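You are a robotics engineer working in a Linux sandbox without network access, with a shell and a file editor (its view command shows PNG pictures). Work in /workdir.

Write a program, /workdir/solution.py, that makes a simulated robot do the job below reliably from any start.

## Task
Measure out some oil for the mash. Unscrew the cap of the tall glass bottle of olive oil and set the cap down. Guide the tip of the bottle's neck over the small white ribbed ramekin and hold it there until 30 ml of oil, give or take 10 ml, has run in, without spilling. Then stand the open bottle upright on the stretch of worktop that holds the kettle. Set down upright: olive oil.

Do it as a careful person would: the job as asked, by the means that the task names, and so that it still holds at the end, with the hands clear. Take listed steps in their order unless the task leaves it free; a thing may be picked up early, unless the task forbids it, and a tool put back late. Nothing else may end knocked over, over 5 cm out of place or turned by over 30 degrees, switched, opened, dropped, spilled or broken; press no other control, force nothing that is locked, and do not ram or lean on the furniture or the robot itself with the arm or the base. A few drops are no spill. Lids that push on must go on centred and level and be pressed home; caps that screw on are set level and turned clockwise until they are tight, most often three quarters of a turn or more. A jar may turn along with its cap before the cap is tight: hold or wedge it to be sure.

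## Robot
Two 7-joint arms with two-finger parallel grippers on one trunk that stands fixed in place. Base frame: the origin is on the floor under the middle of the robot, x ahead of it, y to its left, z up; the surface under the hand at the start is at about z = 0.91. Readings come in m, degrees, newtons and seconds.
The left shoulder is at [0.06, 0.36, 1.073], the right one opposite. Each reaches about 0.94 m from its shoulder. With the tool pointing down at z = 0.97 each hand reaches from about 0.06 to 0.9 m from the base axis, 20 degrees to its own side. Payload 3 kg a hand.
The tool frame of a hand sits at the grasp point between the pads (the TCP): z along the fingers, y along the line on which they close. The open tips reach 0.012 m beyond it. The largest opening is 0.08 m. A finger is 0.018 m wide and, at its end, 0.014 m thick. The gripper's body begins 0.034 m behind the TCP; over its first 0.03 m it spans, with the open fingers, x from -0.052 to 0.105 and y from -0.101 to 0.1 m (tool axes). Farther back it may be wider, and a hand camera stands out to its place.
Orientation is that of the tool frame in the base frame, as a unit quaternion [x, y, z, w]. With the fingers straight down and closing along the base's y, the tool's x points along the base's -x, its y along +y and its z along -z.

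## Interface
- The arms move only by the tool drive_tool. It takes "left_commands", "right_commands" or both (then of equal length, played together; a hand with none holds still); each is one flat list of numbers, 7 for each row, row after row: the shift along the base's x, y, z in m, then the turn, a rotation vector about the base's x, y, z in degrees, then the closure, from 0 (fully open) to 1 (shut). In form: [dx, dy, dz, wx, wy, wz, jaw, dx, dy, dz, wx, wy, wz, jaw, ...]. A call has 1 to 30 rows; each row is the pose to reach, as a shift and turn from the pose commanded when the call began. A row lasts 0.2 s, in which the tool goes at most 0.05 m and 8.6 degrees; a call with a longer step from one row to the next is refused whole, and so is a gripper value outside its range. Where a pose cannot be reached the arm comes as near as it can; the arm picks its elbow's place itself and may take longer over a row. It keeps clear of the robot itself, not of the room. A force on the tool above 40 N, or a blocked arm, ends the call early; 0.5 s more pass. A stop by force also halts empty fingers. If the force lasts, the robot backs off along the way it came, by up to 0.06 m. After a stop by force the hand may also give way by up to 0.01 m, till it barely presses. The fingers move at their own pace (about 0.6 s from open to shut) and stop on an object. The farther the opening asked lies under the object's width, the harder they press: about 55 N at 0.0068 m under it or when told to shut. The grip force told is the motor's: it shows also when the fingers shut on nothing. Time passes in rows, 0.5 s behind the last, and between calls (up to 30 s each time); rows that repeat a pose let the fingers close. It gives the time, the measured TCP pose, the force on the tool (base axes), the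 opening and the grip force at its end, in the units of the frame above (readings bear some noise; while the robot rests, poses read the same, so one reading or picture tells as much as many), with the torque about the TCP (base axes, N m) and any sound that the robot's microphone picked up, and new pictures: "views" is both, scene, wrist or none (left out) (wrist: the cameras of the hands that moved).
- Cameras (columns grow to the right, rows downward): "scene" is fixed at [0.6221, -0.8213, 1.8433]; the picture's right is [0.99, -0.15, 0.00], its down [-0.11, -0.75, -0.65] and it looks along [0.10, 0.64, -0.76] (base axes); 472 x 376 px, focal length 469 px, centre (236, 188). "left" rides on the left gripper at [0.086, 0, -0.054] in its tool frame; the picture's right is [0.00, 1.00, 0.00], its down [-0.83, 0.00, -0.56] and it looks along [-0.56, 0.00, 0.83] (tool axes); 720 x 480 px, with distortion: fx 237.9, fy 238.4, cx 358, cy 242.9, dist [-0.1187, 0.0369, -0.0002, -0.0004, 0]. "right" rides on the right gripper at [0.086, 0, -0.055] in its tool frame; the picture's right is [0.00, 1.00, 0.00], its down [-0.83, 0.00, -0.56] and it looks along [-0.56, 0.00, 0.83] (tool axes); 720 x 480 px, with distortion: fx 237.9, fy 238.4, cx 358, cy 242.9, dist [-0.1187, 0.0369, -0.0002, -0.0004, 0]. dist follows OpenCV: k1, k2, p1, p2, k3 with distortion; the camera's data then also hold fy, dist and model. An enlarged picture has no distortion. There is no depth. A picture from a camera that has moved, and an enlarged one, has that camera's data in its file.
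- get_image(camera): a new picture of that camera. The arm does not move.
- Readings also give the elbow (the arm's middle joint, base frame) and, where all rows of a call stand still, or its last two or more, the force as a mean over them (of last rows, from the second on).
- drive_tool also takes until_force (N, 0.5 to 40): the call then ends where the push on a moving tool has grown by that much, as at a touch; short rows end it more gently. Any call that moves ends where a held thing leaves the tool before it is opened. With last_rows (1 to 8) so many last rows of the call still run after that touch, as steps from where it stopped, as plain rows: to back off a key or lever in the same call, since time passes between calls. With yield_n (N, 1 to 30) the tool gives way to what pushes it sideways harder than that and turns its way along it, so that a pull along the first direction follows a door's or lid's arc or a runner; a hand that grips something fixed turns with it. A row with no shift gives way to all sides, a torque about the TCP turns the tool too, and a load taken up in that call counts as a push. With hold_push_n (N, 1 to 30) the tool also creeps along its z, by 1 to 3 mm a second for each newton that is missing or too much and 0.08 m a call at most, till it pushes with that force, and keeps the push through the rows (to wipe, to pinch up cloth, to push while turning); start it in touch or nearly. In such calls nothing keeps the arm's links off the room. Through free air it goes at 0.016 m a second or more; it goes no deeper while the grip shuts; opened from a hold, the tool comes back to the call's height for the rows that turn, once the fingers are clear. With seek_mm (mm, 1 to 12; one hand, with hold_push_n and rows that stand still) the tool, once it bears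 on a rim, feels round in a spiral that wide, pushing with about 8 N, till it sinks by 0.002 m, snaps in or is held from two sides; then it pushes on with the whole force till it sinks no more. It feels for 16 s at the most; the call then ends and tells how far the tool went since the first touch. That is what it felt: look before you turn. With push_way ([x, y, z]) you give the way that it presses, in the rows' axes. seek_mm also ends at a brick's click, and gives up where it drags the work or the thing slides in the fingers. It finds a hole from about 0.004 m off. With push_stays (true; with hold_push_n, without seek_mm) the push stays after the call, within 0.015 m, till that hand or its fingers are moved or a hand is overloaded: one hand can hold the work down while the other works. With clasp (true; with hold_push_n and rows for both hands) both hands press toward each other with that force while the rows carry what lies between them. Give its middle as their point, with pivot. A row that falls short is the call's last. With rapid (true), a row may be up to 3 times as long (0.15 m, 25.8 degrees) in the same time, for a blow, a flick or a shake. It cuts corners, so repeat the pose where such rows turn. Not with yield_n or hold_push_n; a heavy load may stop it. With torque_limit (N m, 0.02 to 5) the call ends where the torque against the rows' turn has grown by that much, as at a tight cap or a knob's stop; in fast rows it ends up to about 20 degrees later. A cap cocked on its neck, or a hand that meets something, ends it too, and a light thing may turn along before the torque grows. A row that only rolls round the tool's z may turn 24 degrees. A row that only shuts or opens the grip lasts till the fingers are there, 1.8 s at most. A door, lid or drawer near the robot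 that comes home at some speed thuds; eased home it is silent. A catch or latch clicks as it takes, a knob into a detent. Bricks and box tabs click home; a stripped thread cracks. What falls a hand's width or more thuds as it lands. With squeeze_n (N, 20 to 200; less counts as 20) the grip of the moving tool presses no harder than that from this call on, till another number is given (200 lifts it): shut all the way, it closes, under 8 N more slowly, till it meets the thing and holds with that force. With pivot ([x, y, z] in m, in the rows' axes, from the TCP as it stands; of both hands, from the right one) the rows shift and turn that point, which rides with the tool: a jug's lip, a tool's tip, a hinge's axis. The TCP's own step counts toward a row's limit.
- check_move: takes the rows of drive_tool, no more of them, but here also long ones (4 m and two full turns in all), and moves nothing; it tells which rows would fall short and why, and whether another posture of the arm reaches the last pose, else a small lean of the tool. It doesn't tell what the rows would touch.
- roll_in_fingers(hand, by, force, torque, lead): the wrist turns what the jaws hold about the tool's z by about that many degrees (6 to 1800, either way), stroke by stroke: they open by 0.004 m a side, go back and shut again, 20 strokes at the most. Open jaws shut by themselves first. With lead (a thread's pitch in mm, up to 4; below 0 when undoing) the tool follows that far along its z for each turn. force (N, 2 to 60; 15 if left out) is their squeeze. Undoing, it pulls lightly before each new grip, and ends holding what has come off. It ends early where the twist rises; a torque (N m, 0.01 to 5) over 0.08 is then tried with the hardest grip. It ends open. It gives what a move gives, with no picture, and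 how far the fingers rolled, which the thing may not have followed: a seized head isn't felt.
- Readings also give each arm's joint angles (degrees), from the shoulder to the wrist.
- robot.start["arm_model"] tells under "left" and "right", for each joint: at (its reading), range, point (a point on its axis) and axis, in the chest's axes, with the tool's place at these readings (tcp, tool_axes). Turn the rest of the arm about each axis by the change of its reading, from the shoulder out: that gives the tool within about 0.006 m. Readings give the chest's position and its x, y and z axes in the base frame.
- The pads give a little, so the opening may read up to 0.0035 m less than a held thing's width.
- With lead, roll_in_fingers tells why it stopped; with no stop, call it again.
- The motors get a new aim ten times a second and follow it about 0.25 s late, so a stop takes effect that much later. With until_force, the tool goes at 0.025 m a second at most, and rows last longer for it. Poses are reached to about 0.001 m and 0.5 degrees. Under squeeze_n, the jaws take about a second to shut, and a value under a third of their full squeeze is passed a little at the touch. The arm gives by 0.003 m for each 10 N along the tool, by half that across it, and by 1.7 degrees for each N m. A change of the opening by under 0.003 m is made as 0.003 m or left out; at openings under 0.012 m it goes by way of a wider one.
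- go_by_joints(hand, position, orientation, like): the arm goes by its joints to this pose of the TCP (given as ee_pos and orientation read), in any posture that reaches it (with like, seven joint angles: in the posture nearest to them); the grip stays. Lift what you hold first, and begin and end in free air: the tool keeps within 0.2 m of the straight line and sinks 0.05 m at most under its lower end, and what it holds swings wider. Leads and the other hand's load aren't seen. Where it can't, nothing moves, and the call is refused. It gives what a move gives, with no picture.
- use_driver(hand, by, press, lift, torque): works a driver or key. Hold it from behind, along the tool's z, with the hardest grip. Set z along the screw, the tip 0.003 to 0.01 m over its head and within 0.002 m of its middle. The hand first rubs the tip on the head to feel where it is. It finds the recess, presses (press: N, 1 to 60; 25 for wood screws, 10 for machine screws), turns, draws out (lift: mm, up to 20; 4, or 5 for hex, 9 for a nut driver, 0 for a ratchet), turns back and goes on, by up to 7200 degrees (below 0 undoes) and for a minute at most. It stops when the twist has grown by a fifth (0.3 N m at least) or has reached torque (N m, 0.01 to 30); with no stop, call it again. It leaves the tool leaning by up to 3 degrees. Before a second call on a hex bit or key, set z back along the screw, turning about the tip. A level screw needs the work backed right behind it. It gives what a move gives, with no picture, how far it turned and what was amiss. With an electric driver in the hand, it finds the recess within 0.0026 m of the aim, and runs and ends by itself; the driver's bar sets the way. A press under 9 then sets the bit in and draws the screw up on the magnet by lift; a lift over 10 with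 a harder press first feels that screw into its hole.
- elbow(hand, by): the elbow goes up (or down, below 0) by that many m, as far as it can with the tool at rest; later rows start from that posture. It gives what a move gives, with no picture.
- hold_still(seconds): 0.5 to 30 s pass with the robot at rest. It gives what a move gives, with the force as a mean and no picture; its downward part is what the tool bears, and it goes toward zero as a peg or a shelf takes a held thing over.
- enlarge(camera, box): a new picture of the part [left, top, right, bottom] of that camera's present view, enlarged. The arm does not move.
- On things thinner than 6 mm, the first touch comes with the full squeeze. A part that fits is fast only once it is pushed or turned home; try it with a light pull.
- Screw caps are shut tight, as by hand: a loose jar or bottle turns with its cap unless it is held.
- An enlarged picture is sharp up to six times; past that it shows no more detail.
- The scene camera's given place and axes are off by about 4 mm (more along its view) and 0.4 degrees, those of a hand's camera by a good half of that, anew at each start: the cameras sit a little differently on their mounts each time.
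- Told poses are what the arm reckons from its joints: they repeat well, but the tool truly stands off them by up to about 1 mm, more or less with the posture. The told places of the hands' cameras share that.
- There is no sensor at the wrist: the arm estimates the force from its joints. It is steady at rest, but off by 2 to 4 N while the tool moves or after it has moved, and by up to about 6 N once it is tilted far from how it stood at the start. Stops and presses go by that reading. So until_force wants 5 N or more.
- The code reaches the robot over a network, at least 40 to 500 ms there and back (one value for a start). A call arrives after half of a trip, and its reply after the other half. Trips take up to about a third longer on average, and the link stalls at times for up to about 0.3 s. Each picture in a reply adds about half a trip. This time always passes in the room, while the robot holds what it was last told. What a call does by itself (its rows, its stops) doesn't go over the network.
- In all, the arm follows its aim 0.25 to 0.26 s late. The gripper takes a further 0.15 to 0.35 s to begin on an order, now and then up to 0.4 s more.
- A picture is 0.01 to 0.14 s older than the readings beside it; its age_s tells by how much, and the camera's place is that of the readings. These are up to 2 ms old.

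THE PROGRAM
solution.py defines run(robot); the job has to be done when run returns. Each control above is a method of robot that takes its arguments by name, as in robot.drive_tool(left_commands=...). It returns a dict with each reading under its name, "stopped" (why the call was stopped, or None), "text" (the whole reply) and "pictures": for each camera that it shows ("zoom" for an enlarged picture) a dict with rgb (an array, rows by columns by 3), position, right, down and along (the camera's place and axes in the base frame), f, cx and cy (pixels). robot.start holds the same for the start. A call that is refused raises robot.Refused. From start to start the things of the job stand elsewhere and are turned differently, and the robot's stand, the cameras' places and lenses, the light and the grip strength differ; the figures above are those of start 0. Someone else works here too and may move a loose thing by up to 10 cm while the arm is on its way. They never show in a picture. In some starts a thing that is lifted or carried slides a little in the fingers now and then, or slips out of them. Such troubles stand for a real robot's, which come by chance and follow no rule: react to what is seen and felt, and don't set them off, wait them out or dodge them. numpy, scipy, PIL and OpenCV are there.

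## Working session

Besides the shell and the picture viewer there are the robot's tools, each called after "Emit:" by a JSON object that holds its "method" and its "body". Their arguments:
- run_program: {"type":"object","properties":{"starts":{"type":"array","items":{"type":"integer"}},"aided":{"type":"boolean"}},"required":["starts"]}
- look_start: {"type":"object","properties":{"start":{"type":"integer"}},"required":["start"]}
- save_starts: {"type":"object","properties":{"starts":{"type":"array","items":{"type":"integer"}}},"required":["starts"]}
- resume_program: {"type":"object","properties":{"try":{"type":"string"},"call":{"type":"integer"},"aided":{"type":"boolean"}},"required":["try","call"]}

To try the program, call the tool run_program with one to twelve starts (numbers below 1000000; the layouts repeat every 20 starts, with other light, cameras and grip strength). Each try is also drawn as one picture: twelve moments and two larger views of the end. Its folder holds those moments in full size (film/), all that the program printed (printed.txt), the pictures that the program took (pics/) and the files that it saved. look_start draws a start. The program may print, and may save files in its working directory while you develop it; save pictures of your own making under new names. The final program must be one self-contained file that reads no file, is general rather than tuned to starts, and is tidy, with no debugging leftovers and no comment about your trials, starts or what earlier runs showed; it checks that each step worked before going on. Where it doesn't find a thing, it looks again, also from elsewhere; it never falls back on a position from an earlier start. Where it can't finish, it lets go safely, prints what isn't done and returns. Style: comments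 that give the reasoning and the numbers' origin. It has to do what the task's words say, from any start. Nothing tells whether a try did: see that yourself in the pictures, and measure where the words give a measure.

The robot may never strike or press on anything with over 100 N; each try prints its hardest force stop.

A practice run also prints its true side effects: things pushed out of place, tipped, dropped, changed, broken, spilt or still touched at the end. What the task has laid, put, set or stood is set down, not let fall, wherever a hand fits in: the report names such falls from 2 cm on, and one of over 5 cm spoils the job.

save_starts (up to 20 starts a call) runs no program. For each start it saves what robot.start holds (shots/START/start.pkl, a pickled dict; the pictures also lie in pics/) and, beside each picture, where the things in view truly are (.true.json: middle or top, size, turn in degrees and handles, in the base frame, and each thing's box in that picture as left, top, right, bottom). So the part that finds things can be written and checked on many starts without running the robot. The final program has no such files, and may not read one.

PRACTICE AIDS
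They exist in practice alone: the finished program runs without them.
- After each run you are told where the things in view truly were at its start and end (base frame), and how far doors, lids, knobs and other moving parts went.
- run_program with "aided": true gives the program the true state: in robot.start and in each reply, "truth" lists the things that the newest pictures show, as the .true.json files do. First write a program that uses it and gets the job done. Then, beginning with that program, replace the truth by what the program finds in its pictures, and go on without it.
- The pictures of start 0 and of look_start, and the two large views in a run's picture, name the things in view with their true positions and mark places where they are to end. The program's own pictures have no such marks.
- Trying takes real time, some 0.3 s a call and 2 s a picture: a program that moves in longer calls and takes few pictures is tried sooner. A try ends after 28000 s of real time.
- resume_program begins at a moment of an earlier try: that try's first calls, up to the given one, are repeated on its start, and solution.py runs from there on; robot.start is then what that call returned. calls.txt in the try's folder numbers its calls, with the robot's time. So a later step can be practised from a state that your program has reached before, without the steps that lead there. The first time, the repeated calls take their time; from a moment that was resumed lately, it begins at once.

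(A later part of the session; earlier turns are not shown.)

```bash
cd /workdir; cat dev/src/40_vision.py
```

```text
# =================================================================================================
# Seeing.  Each thing is found by trying a model of it at many places and asking the pictures.
# =================================================================================================

class View:
    """One picture with its camera.  Colours are kept as logarithms, so contrasts ignore exposure."""

    def __init__(self, picture):
        self.origin = np.array(picture["position"])
        self.axes = np.array([picture["right"], picture["down"], picture["along"]])
        self.focal = np.array([picture["f"], picture.get("fy") or picture["f"]])
        self.centre = np.array([picture["cx"], picture["cy"]])
        self.distortion = picture.get("dist")
        self.rgb = picture["rgb"].astype(np.float32)
        self.size = np.array(self.rgb.shape[1::-1])
        self.log = np.log(cv2.GaussianBlur(self.rgb, (0, 0), 0.7) + 8)   # +8 calms the grain in the dark
        self.light = self.log.mean(2)
        # Lamps and shadows shift colours between blue and orange; glass and oil make them greener.
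        self.green = 1.5 * (self.log[..., 1] - self.light)

    def project(self, points):
        local = (points - self.origin) @ self.axes.T
        flat = local[..., :2] / np.maximum(local[..., 2:], 1e-3)
        if self.distortion is not None:     # the tangential terms stay under half a pixel
            square = np.minimum((flat ** 2).sum(-1, keepdims=True), 9)
            flat = flat * (1 + self.distortion[0] * square + self.distortion[1] * square ** 2)
        return flat * self.focal + self.centre

    def sample(self, image, points):
        """The image's values where the points show, NaN outside the picture."""
        pixels = self.project(points).astype(np.float32).reshape(-1, points.shape[-2], 2)
        parts = [cv2.remap(image, pixels[i:i + 30000], None, cv2.INTER_LINEAR,
                           borderMode=cv2.BORDER_CONSTANT, borderValue=(np.nan,) * 3)
                 for i in range(0, len(pixels), 30000)]
        return np.concatenate(parts).reshape(points.shape[:-1] + image.shape[2:])

    def pixels_per_metre(self, point):
        return self.focal[0] / max((point - self.origin) @ self.axes[2], 0.02)

    def blurred(self, image, point, metres):
        """The image smoothed over that length at the distance of the point."""
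        return cv2.GaussianBlur(image, (0, 0), max(0.3, metres * self.pixels_per_metre(point)))


def circle(radius, height, count=32):
    return heading(np.linspace(0, 2 * np.pi, count, endpoint=False)) * radius + UP * height


def grid(low, high, step):
    ranges = [np.arange(a, b + s / 2, s) for a, b, s in np.broadcast(low, high, step)]
    return np.stack(np.meshgrid(*ranges), -1).reshape(-1, len(ranges))


def best_place(score, low, high, step):
    """The place in a rectangle that scores highest, to a quarter of the step, and its score."""
    for _ in range(2):
        places = grid(low, high, step)
        scores = score(places)
        best = places[scores.argmax()]
        low, high, step = best - step, best + step, step / 4
    return best, scores.max()


def contrast(difference, limit):
    """Mean of differences, each cut off, so that a few bright spots cannot stand in for a shape."""
    return np.clip(np.nan_to_num(difference), -limit, limit).mean(-1) / limit


def find_corner(view):
    """The front right corner of the worktop, where its speckle ends, and how sharply it ends."""
    xs, ys = np.arange(0.3, 0.8, 0.002), np.arange(-0.7, 0.05, 0.002)
    light = view.sample(view.light, at_height(np.stack(np.meshgrid(xs, ys, indexing="ij"), -1), 0))

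    def edge(lines):
        """The line with a step in brightness all along it and more speckle after it than before."""
        whole = np.isfinite(lines).mean(1) > 0.5
        lines = np.where(whole[:, None], lines, 0)
        # Straight edges do not vary along a line and those of things are rare on it: speckle remains.
        rough = np.log(np.nanmedian(np.abs(np.exp(lines[:, 3:]) - np.exp(lines[:, :-3])), 1) + 0.3)
        rough[~whole] = np.nan
        span = 12
        scores = np.nan_to_num([(rough[i:i + span].mean() - rough[i - span:i].mean())
                                * np.sqrt(np.nanmedian(np.abs(lines[i + 1] - lines[i - 1])))
                                for i in range(span, len(lines) - span)])
        return span + scores.argmax(), scores.max()

    i, front_rise = edge(light[:, ys > -0.25])
    j, end_rise = edge(light[i:].T)
    return np.array([xs[i], ys[j]]), min(front_rise, end_rise)


def find_kettle(views, low, high):
    """A cream body between a black base and a black lid."""
    front = heading(rad(np.linspace(120, 240, 9)))
    base, lid = front * 0.085 + UP * 0.017, circle(0.04, 0.225, 9)
    foot, shoulder = front * 0.078 + UP * 0.06, front * 0.064 + UP * 0.185
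    around = front * 0.115

    def score(places):
        total = 0
        for view in views:
            light = [view.sample(view.blurred(view.light, at_height(low, 0), 0.003),
                                 at_height(places, 0)[:, None] + part)
                     for part in (base, foot, lid, shoulder, around)]
            total += (contrast(light[1] - light[0], 1.5) + contrast(light[3] - light[2], 1.5)
                      + contrast(light[4] - light[0], 1.0)) / 3
        return total / len(views)
    return best_place(score, low, high, 0.008)


def find_rim(views, low, high, radius, height, width, limit):
    """A level ring that is brighter (limit > 0) or darker (limit < 0) than both its sides."""
    def score(places):
        total = 0
        for view in views:
            light = view.blurred(view.light, at_height((low + high) / 2, height), width / 6)
            inner, rim, outer = (view.sample(light, at_height(places, 0)[:, None] + circle(r, height))
                                 for r in (radius - width, radius, radius + width))
            total += (contrast((rim - inner) * np.sign(limit), abs(limit))
                      + contrast((rim - outer) * np.sign(limit), abs(limit))) / 2
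        return total / len(views)
    return best_place(score, low, high, width / 2)


def find_ramekin(views, low, high):
    return find_rim(views, low, high, RAMEKIN_RADIUS - 0.003, RAMEKIN_HEIGHT, 0.007, 0.25)


def find_tumbler(views, low, high):
    return find_rim(views, low, high, TUMBLER_RADIUS - 0.001, TUMBLER_HEIGHT, 0.005, -0.25)


def goldness(view):
    """1 on the cap's deep gold, 0 on everything paler (floor, wood) or yellower (sponge)."""
    red, green, blue = np.moveaxis(view.log - np.median(view.log, (0, 1)) + np.median(view.light), 2, 0)
    return np.clip((red - blue - 0.55) / 0.3, 0, 1) * np.clip((red - green - 0.08) / 0.08, 0, 1)


def cap_outline(view, places, top):
    """Points on the outline of a cap with its top at that height, and the outward direction there."""
    middle = at_height(places, top - 0.01)[:, None]
    sight = unit(middle - view.origin)
    away = unit(sight * [1, 1, 0] + 1e-6)
    across = np.cross(away, UP)
    cos, sin = circle(1, 0).T[:2, :, None]
    # The outline is the far half of the top's edge and the near half of the bottom's.
    edge = middle + CAP_RADIUS * (cos * across + sin * away) + 0.01 * UP * np.sign(sin.round(6))
    return edge, unit(cos * across * np.abs(sight[..., 2:]) + sin * np.cross(across, sight))


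def find_cap(view, low, high, top):
    """The cap with its top at that height: gold inside the outline of its cylinder, and not around it."""
    gold = goldness(view)

    def score(places):
        edge, outward = cap_outline(view, places, top)
        inside = [view.sample(gold, edge - depth * outward) for depth in (0.0015, 0.006)]
        outside = [view.sample(gold, edge + depth * outward) for depth in (0.0015, 0.006)]
        return contrast(sum(inside) - sum(outside), 2)
    return best_place(score, low, high, 0.004)


def refine_cap(view, xy, top):
    """From close by a lamp's reflection can whiten half the cap, so go by the outline's edges alone."""
    def score(places):
        edge, outward = cap_outline(view, places, top)
        step = view.sample(view.log, edge - 0.0006 * outward) - view.sample(view.log, edge + 0.0006 * outward)
        return contrast(np.linalg.norm(step, axis=-1), 0.6)
    return best_place(score, xy - 0.009, xy + 0.009, 0.0006)


# Patches of the bottle's labels: (side: +1 front, -1 back, half width, from, to, white or green).
LABELS = [(1, 0.0255, 0.094, 0.169, "white"), (1, 0.0255, 0.034, 0.094, "green"),
          (-1, 0.022, 0.038, 0.147, "white")]


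def label_evidence(view, feet, axes, reach):
    """How well the labels' borders show for bottles with these feet and axes (front, side, up).

    `reach` is how far to either side of a border the picture is read.  Gives a score of up to 1
    for each pose and the weight that it deserves, which is small when a label is seen edge-on.
    """
    middle = feet.mean(0)
    channels = {"white": view.blurred(view.log[..., 0], middle, reach / 4),     # the glass takes out red
                "green": view.blurred(view.log[..., 1] - view.log[..., 0], middle, reach / 4)}
    sight = view.origin - (feet + 0.1 * axes[..., 2])
    facing = (sight * axes[..., 0]).sum(-1) - np.array([[1], [-1]]) * BOTTLE_HALF
    facing /= np.linalg.norm(sight, axis=-1)
    scores = np.zeros(len(feet))
    for side, half, bottom, top, colour in LABELS:
        seen = side * facing[(1 - side) // 2] > 0.05
        if not seen.any():
            continue
        steps = np.linspace(0.12, 0.88, 6)
        borders = [(np.full(6, s * half), bottom + steps * (top - bottom), s, 0) for s in (-1, 1)]
        borders += [((2 * steps - 1) * half, np.full(6, h), 0, s) for h, s in ((bottom, -1), (top, 1))]
        parts = []
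        for across, height, out_across, out_up in borders:
            inside, outside = (view.sample(channels[colour], feet[seen, None] + np.stack(
                [np.full(6, side * BOTTLE_HALF), across + d * out_across, height + 1.5 * d * out_up], -1)
                @ np.swapaxes(axes[seen], 1, 2)) for d in (-reach, reach))
            parts.append(contrast(inside - outside, 0.5))
        # Any edge in the room can pass for one border; only a label has all four.
        scores[seen] += (np.mean(parts, 0) + np.min(parts, 0)) / 2 * (0.55 if side > 0 else 0.9)
    return scores, np.clip(np.maximum(facing[0], -facing[1]) / 0.35, 0, 1)


# The bottle's cross-section is a square with round corners: (height, half a flat, corner radius).
PROFILE = np.array([(0.0, 0.016, 0.0145), (0.191, 0.016, 0.0143), (0.199, 0.0135, 0.016),
                    (0.212, 0.007, 0.015), (0.225, 0.001, 0.0134), (0.23, 0.0, 0.0132), (0.3, 0.0, 0.0132)])


def outline_evidence(view, feet, axes, reach, heights):
    """How well the glass's outline shows at these heights, up to 1, for bottles with these feet and
    axes.  The glass makes whatever is behind it greener by about 0.1."""
    flat, radius = (np.interp(heights, PROFILE[:, 0], column) for column in PROFILE.T[1:])
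    slope = np.gradient(1.3 * flat + radius, heights)       # of the surface near a corner
    eye = np.einsum("nij,ni->nj", axes, view.origin - feet)[:, None]    # in the bottle's own axes
    # A sloping surface is grazed where a post as wide as its cone at the height of the eye would be.
    grazed = (radius + slope * (eye[..., 2] - heights))[..., None]
    channel = view.blurred(view.green, feet.mean(0) + heights.mean() * axes[0, :, 2], reach / 2)
    sides = []
    for sign in (-1, 1):
        outward = sign * unit(-eye[..., 1::-1]) * [1, -1]
        for _ in range(3):
            corner = np.sign(outward) * flat[:, None]
            outward = sign * unit(corner + outward * grazed - eye[..., :2])[..., ::-1] * [1, -1]
        inside, outside = (view.sample(channel, feet[:, None] + np.dstack(
            [corner + outward * (radius[:, None] + d), np.tile(heights, (len(feet), 1))])
            @ np.swapaxes(axes, 1, 2)) for d in (-reach, reach))
        sides.append(contrast(inside - outside, 0.1))
    return (np.mean(sides, 0) + np.min(sides, 0)) / 2


def upright(yaw):
    return np.stack([heading(yaw), heading(yaw + np.pi / 2), np.broadcast_to(UP, yaw.shape + (3,))], -1)


def find_bottle(view, low, high, step):
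    """The standing bottle by its labels: place, yaw and score."""
    def score(poses, reach):
        feet, axes = at_height(poses, 0), upright(poses[:, 2])
        return np.prod(label_evidence(view, feet, axes, reach), 0)

    def around(places, yaws):
        return np.column_stack([np.repeat(places, len(yaws), 0), np.tile(yaws, len(places))])

    poses = around(grid(low, high, step), rad(np.arange(0, 360, 10)))
    poses = poses[np.argsort(-score(poses, 0.003))]
    # Follow up the best of each quarter turn: half of the front label can pass for the back label.
    leads = np.concatenate([poses[poses[:, 2] // (np.pi / 2) == k][:3] for k in range(4)])
    nudges = around(grid([-0.003] * 2, [0.003] * 2, 0.001), rad(np.arange(-8, 9, 1.0)))
    poses = (leads[:, None] + nudges).reshape(-1, 3)
    scores = score(poses, 0.0015)
    # The score is flat over a millimetre or two, so take the middle of its top.
    best = poses[scores.argmax()]
    offsets = np.column_stack([poses[:, :2] - best[:2], wrap(poses[:, 2] - best[2])])
    near_top = (scores > scores.max() - 0.04) & (np.abs(offsets) < [0.006, 0.006, 0.3]).all(1)
    best = best + offsets[near_top].mean(0)
    return best[:2], best[2], scores.max()


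def centre_bottle(view, xy, yaw):
    """The standing bottle from close by, by its outline, and the score."""
    def score(places):
        return outline_evidence(view, at_height(places, 0), upright(np.full(len(places), yaw)),
                                0.0015, np.arange(0.05, 0.262, 0.004))
    return best_place(score, xy - 0.022, xy + 0.022, 0.002)


def find_in_hand(view, pose):
    """How the bottle sits in the hand that bears this camera, as (height, short, pitch) of a Hold,
    and the score.  The camera has the shoulder's outline right in front of it."""
    position, axes = pose

    def score(trials, reach):
        # The distance is counted at the shoulder, where it is seen, so that it does not mix with the pitch.
        height, distance, pitch, side = trials.T[..., None]
        up = np.cos(pitch) * axes[:, 0] - np.sin(pitch) * axes[:, 2]
        across = np.broadcast_to(axes[:, 1], up.shape)
        feet = position + (0.2 - height) * axes[:, 0] + distance * axes[:, 2] + side * across - 0.2 * up
        return outline_evidence(view, feet, np.stack([np.cross(across, up), across, up], -1),
                                reach, np.arange(0.166, 0.256, 0.003))

    trials = grid([0.11, -0.015, -0.24, -0.003], [0.18, 0.035, 0.24, 0.003], [0.0035, 0.0035, 0.04, 0.003])
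    best, spread = trials[score(trials, 0.002).argmax()], np.array([0.003, 0.003, 0.05, 0.002])
    random = np.random.default_rng(0)
    for reach in [0.0012] * 2 + [0.0008] * 6:
        trials = best + spread * random.normal(size=(400, 4))
        scores = score(trials, reach)
        top = trials[np.argsort(-scores)[:30]]
        best, spread = top.mean(0), 1.4 * top.std(0)
    height, distance, pitch, _ = best
    return np.array([height, distance + (0.2 - height) * np.tan(pitch), pitch]), scores.max()


def fit_rim(view, xy):
    """The middle of the ramekin's rim as this camera sees it, and the share of edge points that fit.

    The rim is a bright ring of round section.  Its sharp edges are the outer one on the far side
    and the inner one on the near side.  Fitting the height as well takes the camera's mounting error
    out of the level reading.
    """
    centre = at_height(xy, RAMEKIN_HEIGHT - RIM_BEAD)
    offset = rad(np.r_[-100:101:4, 124:237:4])
    azimuth = np.arctan2(*(centre - view.origin)[1::-1]) + offset
    light = view.blurred(view.light, centre, 0.0002)

    def edge(middle):
        ring = middle + (RAMEKIN_RADIUS - RIM_BEAD) * heading(azimuth)
        normal = unit(np.cross(heading(azimuth + np.pi / 2), ring - view.origin))
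        normal *= (np.sign((normal * heading(azimuth)).sum(1)) * np.where(offset < 2, 1, -1))[:, None]
        return ring + RIM_BEAD * normal, normal

    for reach in (0.004, 0.002, 0.001):
        points, normal = edge(centre)
        steps = np.arange(-reach, reach, 0.0001)
        profile = np.nan_to_num(view.sample(light, points[:, None] + steps[:, None] * normal[:, None]))
        found = points + steps[2 + (profile[:, :-4] - profile[:, 4:]).argmax(1), None] * normal
        # Each edge point fixes a plane through the camera, which the ring has to touch.
        planes = unit(np.cross(heading(azimuth + np.pi / 2), found - view.origin))
        fit = least_squares(lambda middle: ((edge(middle)[0] - found) * planes).sum(1), centre,
                            loss="cauchy", f_scale=0.0002, x_scale=0.001, gtol=1e-14)
        centre = fit.x
    return centre, np.mean(np.abs(fit.fun) < 0.0003)


def read_oil(view, rim, screen):
    """The millilitres in the ramekin, or None if the hull `screen` hides too much of it.

    Once the floor is covered, the oil's edge on the far wall tells the depth.  Until then the oil is
    a puddle about 3 mm thick, and its area tells how much there is.
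    """
    floor = rim + UP * (RAMEKIN_FLOOR - RAMEKIN_HEIGHT + RIM_BEAD)
    green = view.blurred(view.green, rim, 0.0002)

    def unscreened(points):
        lines = points[:, None] + np.linspace(0.05, 0.9, 40)[:, None] * (view.origin - points[:, None])
        return points[gap_between(lines, np.zeros(40), *screen) > 0]

    wall = unscreened(floor + RAMEKIN_BORE * heading(np.arctan2(*(rim - view.origin)[1::-1]) + rad(np.r_[-50:51])))
    if len(wall) < 25:
        return None
    # The median along the wall evens out its ribs and the grain, and ignores the stream.
    step = 0.0001
    heights = np.arange(-0.003, 0.024, step)
    profile = np.median(view.sample(green, wall[:, None] + heights[:, None] * UP), 0)
    white = np.median(profile[-50:])
    # Oil is greener than the china by 0.1 at rest and 0.3 while it runs: its edge is at half of that.
    half = max(np.percentile(profile - white, 93) / 2, 0.045)
    depth = heights[0] + step * np.sum(profile - white > half)
    spots = grid([-0.034] * 2, [0.034] * 2, 0.002)
    spots = floor + np.pad(spots[np.hypot(*spots.T) < 0.034], [(0, 0), (0, 1)])
    at_rim = spots + (view.origin - spots) * (rim - floor)[2] / (view.origin - floor)[2]
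    spots = unscreened(spots[np.linalg.norm(at_rim - rim, axis=1) < RAMEKIN_BORE])
    puddle = 0.003 * np.mean(view.sample(green, spots) > white + 0.12) if len(spots) else 0
    return max(depth, puddle) * np.pi * RAMEKIN_BORE ** 2 * 1e6
```

```bash
cd /workdir; cat dev/src/50_plan.py
```

```text
# =================================================================================================
# Planning.  Many candidates are drawn, played through on the model, and the roomiest is taken.
# =================================================================================================

@dataclass(frozen=True)
class Hold:
    """A grip on the upright bottle with a level hand: how high, and how far short of its axis."""
    height: float
    short: float
    width: float

    def pose(self, xy, azimuth):
        return at_height(xy, self.height) - self.short * heading(azimuth), tool_axes(azimuth)

    def foot(self, position, axes):
        return position + axes @ [-self.height, 0, self.short]

    @property
    def balls(self):
        # The lowest ball reaches below the foot, which allows for a slide in the fingers.
        body = [(h, 0.038) for h in (0.005, 0.04, 0.075, 0.11, 0.14, 0.17, 0.2)]
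        return np.array([(h - self.height, 0, self.short, r)
                         for h, r in body + [(0.245, 0.018), (0.275, 0.018)]])


# By the flats at the centre of mass, where the weight twists the pads least; 11 mm stay before the palm.
BODY = Hold(0.12, 0.008, 2 * BOTTLE_HALF)
# By the round neck, which can be reached from any side and above the low things around the bottle.
NECK = Hold(0.253, 0.003, 0.027)
MOUTH = np.array([BOTTLE_HEIGHT - BODY.height, 0, BODY.short])     # in the tool frame, before any slide
HELD_CAP = np.array([(0, 0, 0.002, 0.018)])
DOWNWARD = tool_axes(0.0, np.pi / 2, np.pi)
# Ways to carry: (lift, bend to the side).  The last one clears the ramekin's rim and is a last resort.
DETOURS = [(CARRY_LIFT, bend) for bend in (0, 0.07, -0.07, 0.14, -0.14)] + [(0.1, 0)]
FRONT_STRIP = 0.17       # of the worktop: further back the wall cupboard leaves no room to turn the cap
SWEEP = rad([10, 20, 30, 40, 50, 60, 70, 80, 90, 97, 104])      # tilts that a pour passes through


def backed_off(pose, distance=BACK_OFF):
    position, axes = pose
    return position - distance * axes[..., 2], axes


def carry_corners(start, goal, height, bend):
    """Up to the TCP's carrying height, to the goal by way of a point to the side, and no further."""
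    first, last = at_height(start[0], height), at_height(goal[0], height)
    side = np.cross(UP, last - first)
    side /= np.linalg.norm(side, axis=-1, keepdims=True) + 1e-9
    half_turned = Rotation.from_rotvec(turn_between(start[1], goal[1]) / 2).as_matrix() @ start[1]
    return [(first, start[1]), ((first + last) / 2 + bend * side, half_turned), (last, goal[1])]


def through(start, corners, step=0.03, turn=rad(8)):
    return [pose for a, b in zip([start] + corners, corners) for pose in straight(a, b, step, turn)]


def pour_pose(ramekin, azimuth, roll, mouth=MOUTH):
    """The tool pose at a roll of the wrist; `mouth` is the bottle's mouth in the tool frame.

    Up to 60 degrees, where no oil runs yet, the bottle turns on the spot.  From there on the mouth
    stays over the ramekin.  The hand sinks as the foot of the bottle swings up.
    """
    aimed = tool_axes(azimuth, 0, np.sign(roll) * np.maximum(np.abs(roll), rad(60)))
    spot = ramekin - (aimed @ (mouth + [STREAM_THROW, 0, 0]))[..., :2]
    sunk = np.clip(np.abs(roll) / rad(40) - 1, 0, 1)
    height = BODY.height + CARRY_LIFT + sunk * (POUR_HEIGHT - BODY.height - CARRY_LIFT)
    return at_height(spot, height), tool_axes(azimuth, 0, roll)


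def in_frame(points, position, axes, slack=0.0):
    """Whether the camera of a hand at each pose has all the points in the free part of its picture."""
    local = ((points - position[..., None, :]) @ axes - CAMERA_PLACE) @ CAMERA_AXES.T
    right, down = np.moveaxis(local[..., :2] / np.maximum(local[..., 2:], 1e-6), -1, 0)
    return ((np.abs(right) < 0.9 + 3 * slack) & (down > -0.85 - slack) & (down < 0.22 + slack)).all(-1)


def in_sight(points, cameras, world, screen):
    """Whether neither the kitchen nor the hull `screen` lies between each camera and the points."""
    lines = points + np.linspace(0.2, 0.85, 8)[:, None, None] * (cameras[:, None, None] - points)
    lines = lines.reshape(len(cameras), 8 * len(points), 3)
    thin = np.zeros(lines.shape[1])
    return (replace(world, bottle=None, unsure=None).gap(lines, thin) > 0) & (gap_between(lines, thin, *screen) > 0)


@dataclass
class Pour:
    """How the bottle gets from a grip to the ramekin, and the arm's postures on that way."""
    azimuth: float
    side: int
    detour: tuple
    trail: np.ndarray
    worth: float


@dataclass
class Move:
    """How a hand grips the bottle (its posture), and where it then stands it."""
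    hand: str
    grip: np.ndarray
    place: np.ndarray = None
    azimuth: float = None
    detour: tuple = None


class Planner:
    def __init__(self, start):
        self.arms = {hand: Arm(start, hand) for hand in OTHER}
        self.random = np.random.default_rng(0)

    # ---- Judging postures ----

    def hull(self, hand, q, held=None):
        """Centres and radii of all balls of an arm and its load over one or many postures."""
        arm, q = self.arms[hand], np.atleast_2d(q)
        balls, radii = arm.balls(q), arm.RADII
        if held is not None:
            balls = np.concatenate([balls, place(held, *arm.pose(q))], 1)
            radii = np.concatenate([radii, held[:, 3]])
        balls, radii = balls.reshape(-1, 3), np.tile(radii, len(q))
        keep = np.unique(np.round(np.column_stack([balls / 0.02, radii * 1000])), axis=0, return_index=True)[1]
        return balls[keep], radii[keep]

    def room(self, hand, q, world, held=None, other=None):
        """The least gap in a posture: to the kitchen, to the arm itself, to the other arm's hull and
        to the joints' ends, where 14 degrees count as 20 mm."""
        arm = self.arms[hand]
        balls, radii = arm.balls(q), arm.RADII
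        gaps = [world.gap(balls, radii), (arm.room_in_joints(q) - rad(6)) * 0.02 / rad(8),
                gap_between(balls[..., arm.HAND, :], radii[arm.HAND],
                            balls[..., arm.FAR_FROM_HAND, :], radii[arm.FAR_FROM_HAND])]
        if held is not None:
            load = place(held, *arm.pose(q))
            gaps += [world.gap(load, held[:, 3], worktop=False),
                     gap_between(load, held[:, 3], balls[..., arm.BEHIND_HAND, :], radii[arm.BEHIND_HAND])]
            balls, radii = np.concatenate([balls, load], -2), np.concatenate([radii, held[:, 3]])
        if other is not None:
            # The controller keeps its own distance between the arms and would bend the way to do so.
            gaps.append(gap_between(balls, radii, *other) - 0.012)
        return np.minimum.reduce(gaps)

    def play(self, hand, q, poses, world, held=None, other=None):
        """Postures along straight tool motion and the least room on it (below zero if it fails)."""
        trail, good = self.arms[hand].follow(q, poses)
        return trail, np.where(good, self.room(hand, trail, world, held, other).min(0), -1)

    def postures(self, hand, pose, near):
        """One posture for each pose, from seeds scattered around `near`, and which are true ones."""
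        arm, count = self.arms[hand], len(pose[0])
        scatter = self.random.uniform(0.2, 1.6, (count, 1)) * self.random.normal(size=(count, 7))
        return arm.solve(*pose, np.clip(near + scatter, arm.low, arm.high))

    @staticmethod
    def worth(room, effort=0.0):
        """Room counts up to 30 mm; beyond that the smaller motion (in radians) decides."""
        return np.where(room >= ENOUGH_ROOM, np.minimum(room, 0.03) - 0.002 * effort, -np.inf)

    @staticmethod
    def best_few(q, worth, count):
        """Indices of the best postures, leaving out those that are almost the same."""
        chosen = []
        for i in np.argsort(-worth):
            if np.isfinite(worth[i]) and len(chosen) < count and all(
                    np.abs(q[i] - q[j]).max() > rad(20) for j in chosen):
                chosen.append(i)
        return np.array(chosen, int)

    # ---- Gripping and carrying the bottle ----

    def grips(self, hand, hold, xy, azimuth, world, near):
        """Postures that grip a bottle at these places from these sides, and the room on the way in."""
        pose = hold.pose(xy, azimuth)
        q, reached = self.postures(hand, pose, near)
        way_out = [pose] + straight(pose, backed_off(pose))
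        room = np.minimum(self.room(hand, q, world, hold.balls), self.play(hand, q, way_out, world)[1])
        return q, np.where(reached, room, -1)

    def carries(self, hand, q, hold, goal, then, world):
        """The best of the DETOURS for each posture and goal, with the poses `then` played behind it.

        Gives the worth, the detour's index and the last posture.
        """
        start = self.arms[hand].pose(q)
        best, choice, last = np.full(len(q), -np.inf), np.zeros(len(q), int), q.copy()
        for index, (lift, bend) in enumerate(DETOURS):
            corners = carry_corners(start, goal, hold.height + lift, bend)
            trail, room = self.play(hand, q, through(start, corners + then), world, hold.balls)
            length = sum(np.linalg.norm(b[0] - a[0], axis=-1) for a, b in zip(corners, corners[1:]))
            length = length + 0.1 * np.linalg.norm(turn_between(start[1], goal[1]), axis=-1)
            worth = self.worth(room, 10 * length + 100 * (lift - CARRY_LIFT))
            better = worth > best
            best[better], choice[better], last[better] = worth[better], index, trail[-1, better]
        return best, choice, last

    def pours(self, hand, q, world):
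        """The best Pour, or None, from each of some postures that grip the bottle's body."""
        azimuth, side = (a.ravel() for a in np.meshgrid(rad(np.arange(0, 360, 12)), (-1, 1)))
        sweep = [pour_pose(world.ramekin, azimuth, side * tilt) for tilt in (1e-6, *SWEEP)]
        hand_room = np.min([np.minimum(world.gap(place(HAND_BALLS, *pose), HAND_BALLS[:, 3]),
                                       world.gap(place(BODY.balls, *pose), BODY.balls[:, 3], worktop=False))
                            for pose in sweep], 0)
        facing = self.arms[hand].pose(q)[1][:, :, 2] @ heading(azimuth).T
        grip, option = np.nonzero((hand_room >= ENOUGH_ROOM) & (facing > np.cos(rad(110))))
        plans = [None] * len(q)
        if not len(grip):
            return plans
        stand, *tilted = [(position[option], axes[option]) for position, axes in sweep]
        worth, detour, _ = self.carries(hand, q[grip], BODY, stand, [stand] + tilted, world)
        # Better to tilt the bottle where it has the worktop under it and can be stood afterwards.
        worth -= 0.1 * np.clip(0.06 - world.inside_stretch(stand[0][:, :2]), 0, 0.08)
        for i in np.unique(grip[np.isfinite(worth)]):
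            k = np.where(grip == i, worth, -np.inf).argmax()
            start, (lift, bend) = self.arms[hand].pose(q[i]), DETOURS[detour[k]]
            turning = [(position[k], axes[k]) for position, axes in [stand] + tilted]
            way = through(start, carry_corners(start, turning[0], BODY.height + lift, bend) + turning)
            plans[i] = Pour(azimuth[option[k]], side[option[k]], (lift, bend),
                            self.arms[hand].follow(q[i], way)[0], worth[k])
        return plans

    def set_downs(self, hand, q, hold, xy, azimuth, world):
        """For postures that hold the bottle: the worth of standing it at these places, gripped from
        these sides, and of letting go there, and the index of the detour to take."""
        goal = hold.pose(xy, azimuth)
        worth, detour, last = self.carries(hand, q, hold, goal, [goal], world)
        way_out = self.play(hand, last, straight(goal, backed_off(goal)), world)[1]
        return np.where(way_out >= ENOUGH_ROOM, worth, -np.inf), detour

    def free_places(self, world, count, radius, depth=0.36):
        """Random places on the kettle's worktop with that much free around them, also to its edges."""
        xy = world.corner + self.random.uniform(radius, [depth, STRETCH[1] - radius], (20 * count, 2))
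        return xy[world.distance(at_height(xy, 0.01), worktop=False) > radius][:count]

    # ---- The helping hand ----

    def unscrewing(self, hand, xy, world, other, near):
        """A posture with the fingers down around the cap and room for the wrist's strokes, or None.

        roll_in_fingers strokes through most of the range of joint 7; the posture has its middle.
        """
        arm, count = self.arms[hand], 40
        pose = np.tile(at_height(xy, CAP_GRIP_HEIGHT), (count, 1)), np.tile(DOWNWARD, (count, 1, 1))
        q, reached = self.postures(hand, pose, near)
        q[:, 6] = (arm.low[6] + arm.high[6]) / 2
        low = arm.pose(q)
        raised, good = arm.follow(q, straight(low, backed_off(low, 0.045)))
        strokes = np.array([q, raised[-1]])[:, None] + np.outer(rad(np.arange(-140, 141, 35)), np.eye(7)[6])[:, None]
        room = self.room(hand, strokes, world, None, other).min((0, 1))
        worth = self.worth(np.where(reached & good, room, -1), np.abs(q - near)[:, :6].sum(1))
        return q[worth.argmax()] if np.isfinite(worth.max()) else None

    @staticmethod
    def roomy_for_hand(pose, world, other):
        """Which poses leave the hand itself room: a cheap test before the arm's postures are sought."""
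        balls, radii = place(HAND_BALLS, *pose), HAND_BALLS[:, 3]
        return np.minimum(world.gap(balls, radii), gap_between(balls, radii, *other) - 0.012) > ENOUGH_ROOM

    def cap_place(self, hand, world, other, sweep, near):
        """A posture above a free place for the cap, out of the way that the pour sweeps, or None."""
        xy = self.free_places(world, 4000, 0.035)
        axes = tool_axes(self.random.uniform(-np.pi, np.pi, len(xy)), np.pi / 2, np.pi)
        # As near to the worktop as the model lets the finger tips come.
        low = at_height(xy, 0.025)
        aside = gap_between(at_height(xy, 0.01)[:, None], np.array([CAP_RADIUS]), *sweep)
        keep = np.nonzero((aside > 0.02) & self.roomy_for_hand((low, axes), world, other))[0]
        # Half of the trials go to the places nearest to this arm's side, which the other does not screen.
        own_side = np.argsort(xy[keep, 1] * (1 if hand == "right" else -1))
        keep = np.union1d(keep[:200], keep[own_side[:200]])
        if not len(keep):
            return None
        pose = at_height(xy[keep], 0.07), axes[keep]
        q, reached = self.postures(hand, pose, near)
        room = self.play(hand, q, [pose] + straight(pose, (low[keep], pose[1])), world, None, other)[1]
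        worth = self.worth(np.where(reached, room, -1), np.abs(q - near).sum(1) / 2)
        worth += 0.2 * np.minimum(aside[keep], 0.06) + 0.2 * np.minimum(world.inside_stretch(xy[keep]), 0.07)
        return q[worth.argmax()] if np.isfinite(worth.max()) else None

    def viewpoint(self, hand, points, world, other, screen, near, distances, elevations, sides=(-np.pi, np.pi)):
        """A posture from which the hand's camera sees the points, or None.

        The camera looks at their middle from within the ranges of distance, elevation and azimuth,
        with nothing of the kitchen or of the hull `screen` in between.
        """
        count, middle, draw = 4000, points.mean(0), self.random.uniform
        sight = tool_axes(draw(*sides, count), draw(*elevations, count), draw(-np.pi, np.pi, count))
        camera = middle - sight[..., 2] * draw(*distances, (count, 1))
        # The points go in the upper middle of the picture: fingers and palm fill its lower third.
        off_centre = Rotation.from_rotvec(draw([-0.5, -0.5, 0], [0.05, 0.5, 0], (count, 3))).as_matrix()
        axes = sight @ off_centre @ CAMERA_AXES
        position = camera - axes @ CAMERA_PLACE
        keep = in_frame(points, position, axes) & (axes[:, 2, 2] < -0.15)
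        keep[keep] = self.roomy_for_hand((position[keep], axes[keep]), world, other)
        keep[keep] = in_sight(points, camera[keep], world, screen)
        keep = np.nonzero(keep)[0][:500]
        if not len(keep):
            return None
        q, reached = self.postures(hand, (position[keep], axes[keep]), near)
        room = self.room(hand, q, world, None, other) - 0.006      # the other arm will move close by
        worth = self.worth(np.where(reached, room, -1), np.abs(q - near).sum(1))
        return q[worth.argmax()] if np.isfinite(worth.max()) else None

    def watching(self, holder, pour, world, near):
        """A posture for the other hand that sees the bottle's neck and into the ramekin, or None."""
        arm = self.arms[holder]
        tilted = pour.trail[np.abs(arm.pose(pour.trail)[1][:, 2, 0]) < np.cos(rad(72))]
        position, axes = arm.pose(tilted[[0, -1]])
        neck = position + axes @ MOUTH
        points = np.concatenate([at_height(world.ramekin, 0) + circle(RAMEKIN_RADIUS, RAMEKIN_HEIGHT + 0.01, 6), neck])
        # From ahead of the mouth or from its side, so that the neck does not cover the oil.
        facing = np.arctan2(-axes[0, 1, 0], -axes[0, 0, 0])
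        return self.viewpoint(OTHER[holder], points, world, self.hull(holder, pour.trail, BODY.balls),
                              self.hull(holder, tilted, BODY.balls[:-2]), near, (0.22, 0.44),
                              rad([42, 56]), facing + rad([-115, 115]))

    # ---- The job as a whole.  `now` holds both arms' postures. ----

    def grip_for_job(self, world, now, capped):
        """A Move to grip the bottle's body where it stands such that all later steps are possible."""
        free, options = replace(world, bottle=None), []
        azimuth = world.yaw + np.repeat(np.arange(4), 80) * np.pi / 2
        for hand in OTHER:
            q, room = self.grips(hand, BODY, np.tile(world.bottle, (len(azimuth), 1)), azimuth, free, now[hand])
            worth = self.worth(room, np.abs(q - now[hand]).sum(1) / 2)
            few = self.best_few(q, worth, 5)
            if len(few) and (not capped or self.unscrewing(OTHER[hand], world.bottle, free, None, now[OTHER[hand]])
                             is not None):
                options += [(worth[i] + pour.worth, hand, q[i], pour)
                            for i, pour in zip(few, self.pours(hand, q[few], free)) if pour]
        for _, hand, grip, pour in sorted(options, key=lambda option: -option[0]):
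            helper, holding = OTHER[hand], self.hull(hand, grip)
            if capped and (self.unscrewing(helper, world.bottle, free, holding, now[helper]) is None
                           or self.cap_place(helper, world, holding, self.hull(hand, pour.trail, BODY.balls),
                                             now[helper]) is None):
                continue
            if self.watching(hand, pour, free, now[helper]) is not None:
                return Move(hand, grip)
        return None

    def move_by_neck(self, world, now, capped):
        """A Move by the neck to a place where grip_for_job succeeds, or None."""
        free, count, moves = replace(world, bottle=None), 300, []
        for hand in OTHER:
            azimuth = self.random.uniform(-np.pi, np.pi, 600)
            q, room = self.grips(hand, NECK, np.tile(world.bottle, (600, 1)), azimuth, free, now[hand])
            few = self.best_few(q, self.worth(room, np.abs(q - now[hand]).sum(1)), 8)
            xy = self.free_places(free, count, 0.065, FRONT_STRIP)
            if not len(few) or not len(xy):
                continue
            pick = self.random.choice(few, len(xy))
            turn = self.random.uniform(-1, 1, len(xy)) * rad(50)
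            worth, detour = self.set_downs(hand, q[pick], NECK, xy, azimuth[pick] + turn, free)
            # The room that a hand has at the new place, from the best of the four sides.
            sides = (world.yaw + turn)[:, None] + np.arange(4) * np.pi / 2
            pose = BODY.pose(xy[:, None], sides)
            room = np.minimum(*(free.gap(place(HAND_BALLS, *p), HAND_BALLS[:, 3]) for p in (pose, backed_off(pose))))
            worth += np.minimum(np.where(np.cos(sides) > -0.2, room, -1).max(1), 0.04)
            moves += [(worth[i], Move(hand, q[pick[i]], xy[i], azimuth[pick[i]] + turn[i], DETOURS[detour[i]]),
                       world.yaw + turn[i]) for i in np.nonzero(np.isfinite(worth))[0]]
        tried = []
        for _, move, yaw in sorted(moves, key=lambda option: -option[0]):
            if len(tried) < 12 and all(np.linalg.norm(move.place - xy) > 0.04 or abs(wrap(yaw - other, np.pi / 2)) > 0.3
                                       for xy, other in tried):
                tried.append((move.place, yaw))
                if self.grip_for_job(replace(world, bottle=move.place, yaw=yaw), now, capped):
                    return move
        return None

    # ---- Free moves ----

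    def route(self, hand, start, goal, world, held, other):
        """Postures that lead from start to goal on straight lines in joint space, or None.

        Two trees of random postures grow from the ends until a clear line joins them.
        """
        arm = self.arms[hand]
        ends = np.array([start, goal])
        end_room = self.room(hand, ends, world, held, other)

        def clear(a, b, margin):
            count = 2 + int(np.abs(b - a).max() / rad(3.5))
            good = np.ones(len(a), bool)
            for share in np.array_split(self.random.permutation(np.linspace(0, 1, count)), 1 + count // 8):
                q = a[good] + share[:, None, None] * (b - a)[good]
                # Near its ends the way cannot be roomier than they are.
                apart = np.linalg.norm(q[..., None, :] - ends, axis=-1)
                needed = np.minimum(margin, (end_room - 0.003 + 0.025 * apart).min(-1))
                room = self.room(hand, q, world, held, other)
                good[good] = (room >= np.minimum(needed, (arm.room_in_joints(q) - rad(7)) * 0.02 / rad(8))).all(0)
                good &= np.minimum(arm.room_in_joints(a), arm.room_in_joints(b)) > -rad(9)
                if not good.any():
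                    break
            return good

        if clear(ends[:1], ends[1:], 0.04)[0]:
            return [goal]
        trees = [[[start]], [[goal]]]       # each node as the list of postures that leads to it
        for margin in [0.04] * 3 + [0.03] * 3 + [0.02] * 6:
            for tree, far in zip(trees, ends[::-1]):
                parents = [tree[int(u ** 2 * len(tree))] for u in self.random.random(120)]
                a = np.array([way[-1] for way in parents])
                b = (a + self.random.uniform(0, 0.6, (120, 1)) * (far - a)
                     + self.random.uniform(0.1, 0.7, (120, 1)) * self.random.normal(size=a.shape))
                b = np.clip(b, arm.low + rad(20), arm.high - rad(20))
                tree += [way + [q] for way, q, good in zip(parents, b, clear(a, b, margin)) if good]
            ways = [trees[0][i] + trees[1][j][::-1] for i, j in set(zip(
                *(self.random.integers(len(tree), size=1500) for tree in trees)))]
            ways.sort(key=lambda way: np.linalg.norm(np.diff(way, axis=0), axis=1).sum() + 0.3 * len(way))
            for way in ways[:150]:
                lines = np.array(way)
                if clear(lines[:-1], lines[1:], margin).all():
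                    return way[1:]
        return None
```

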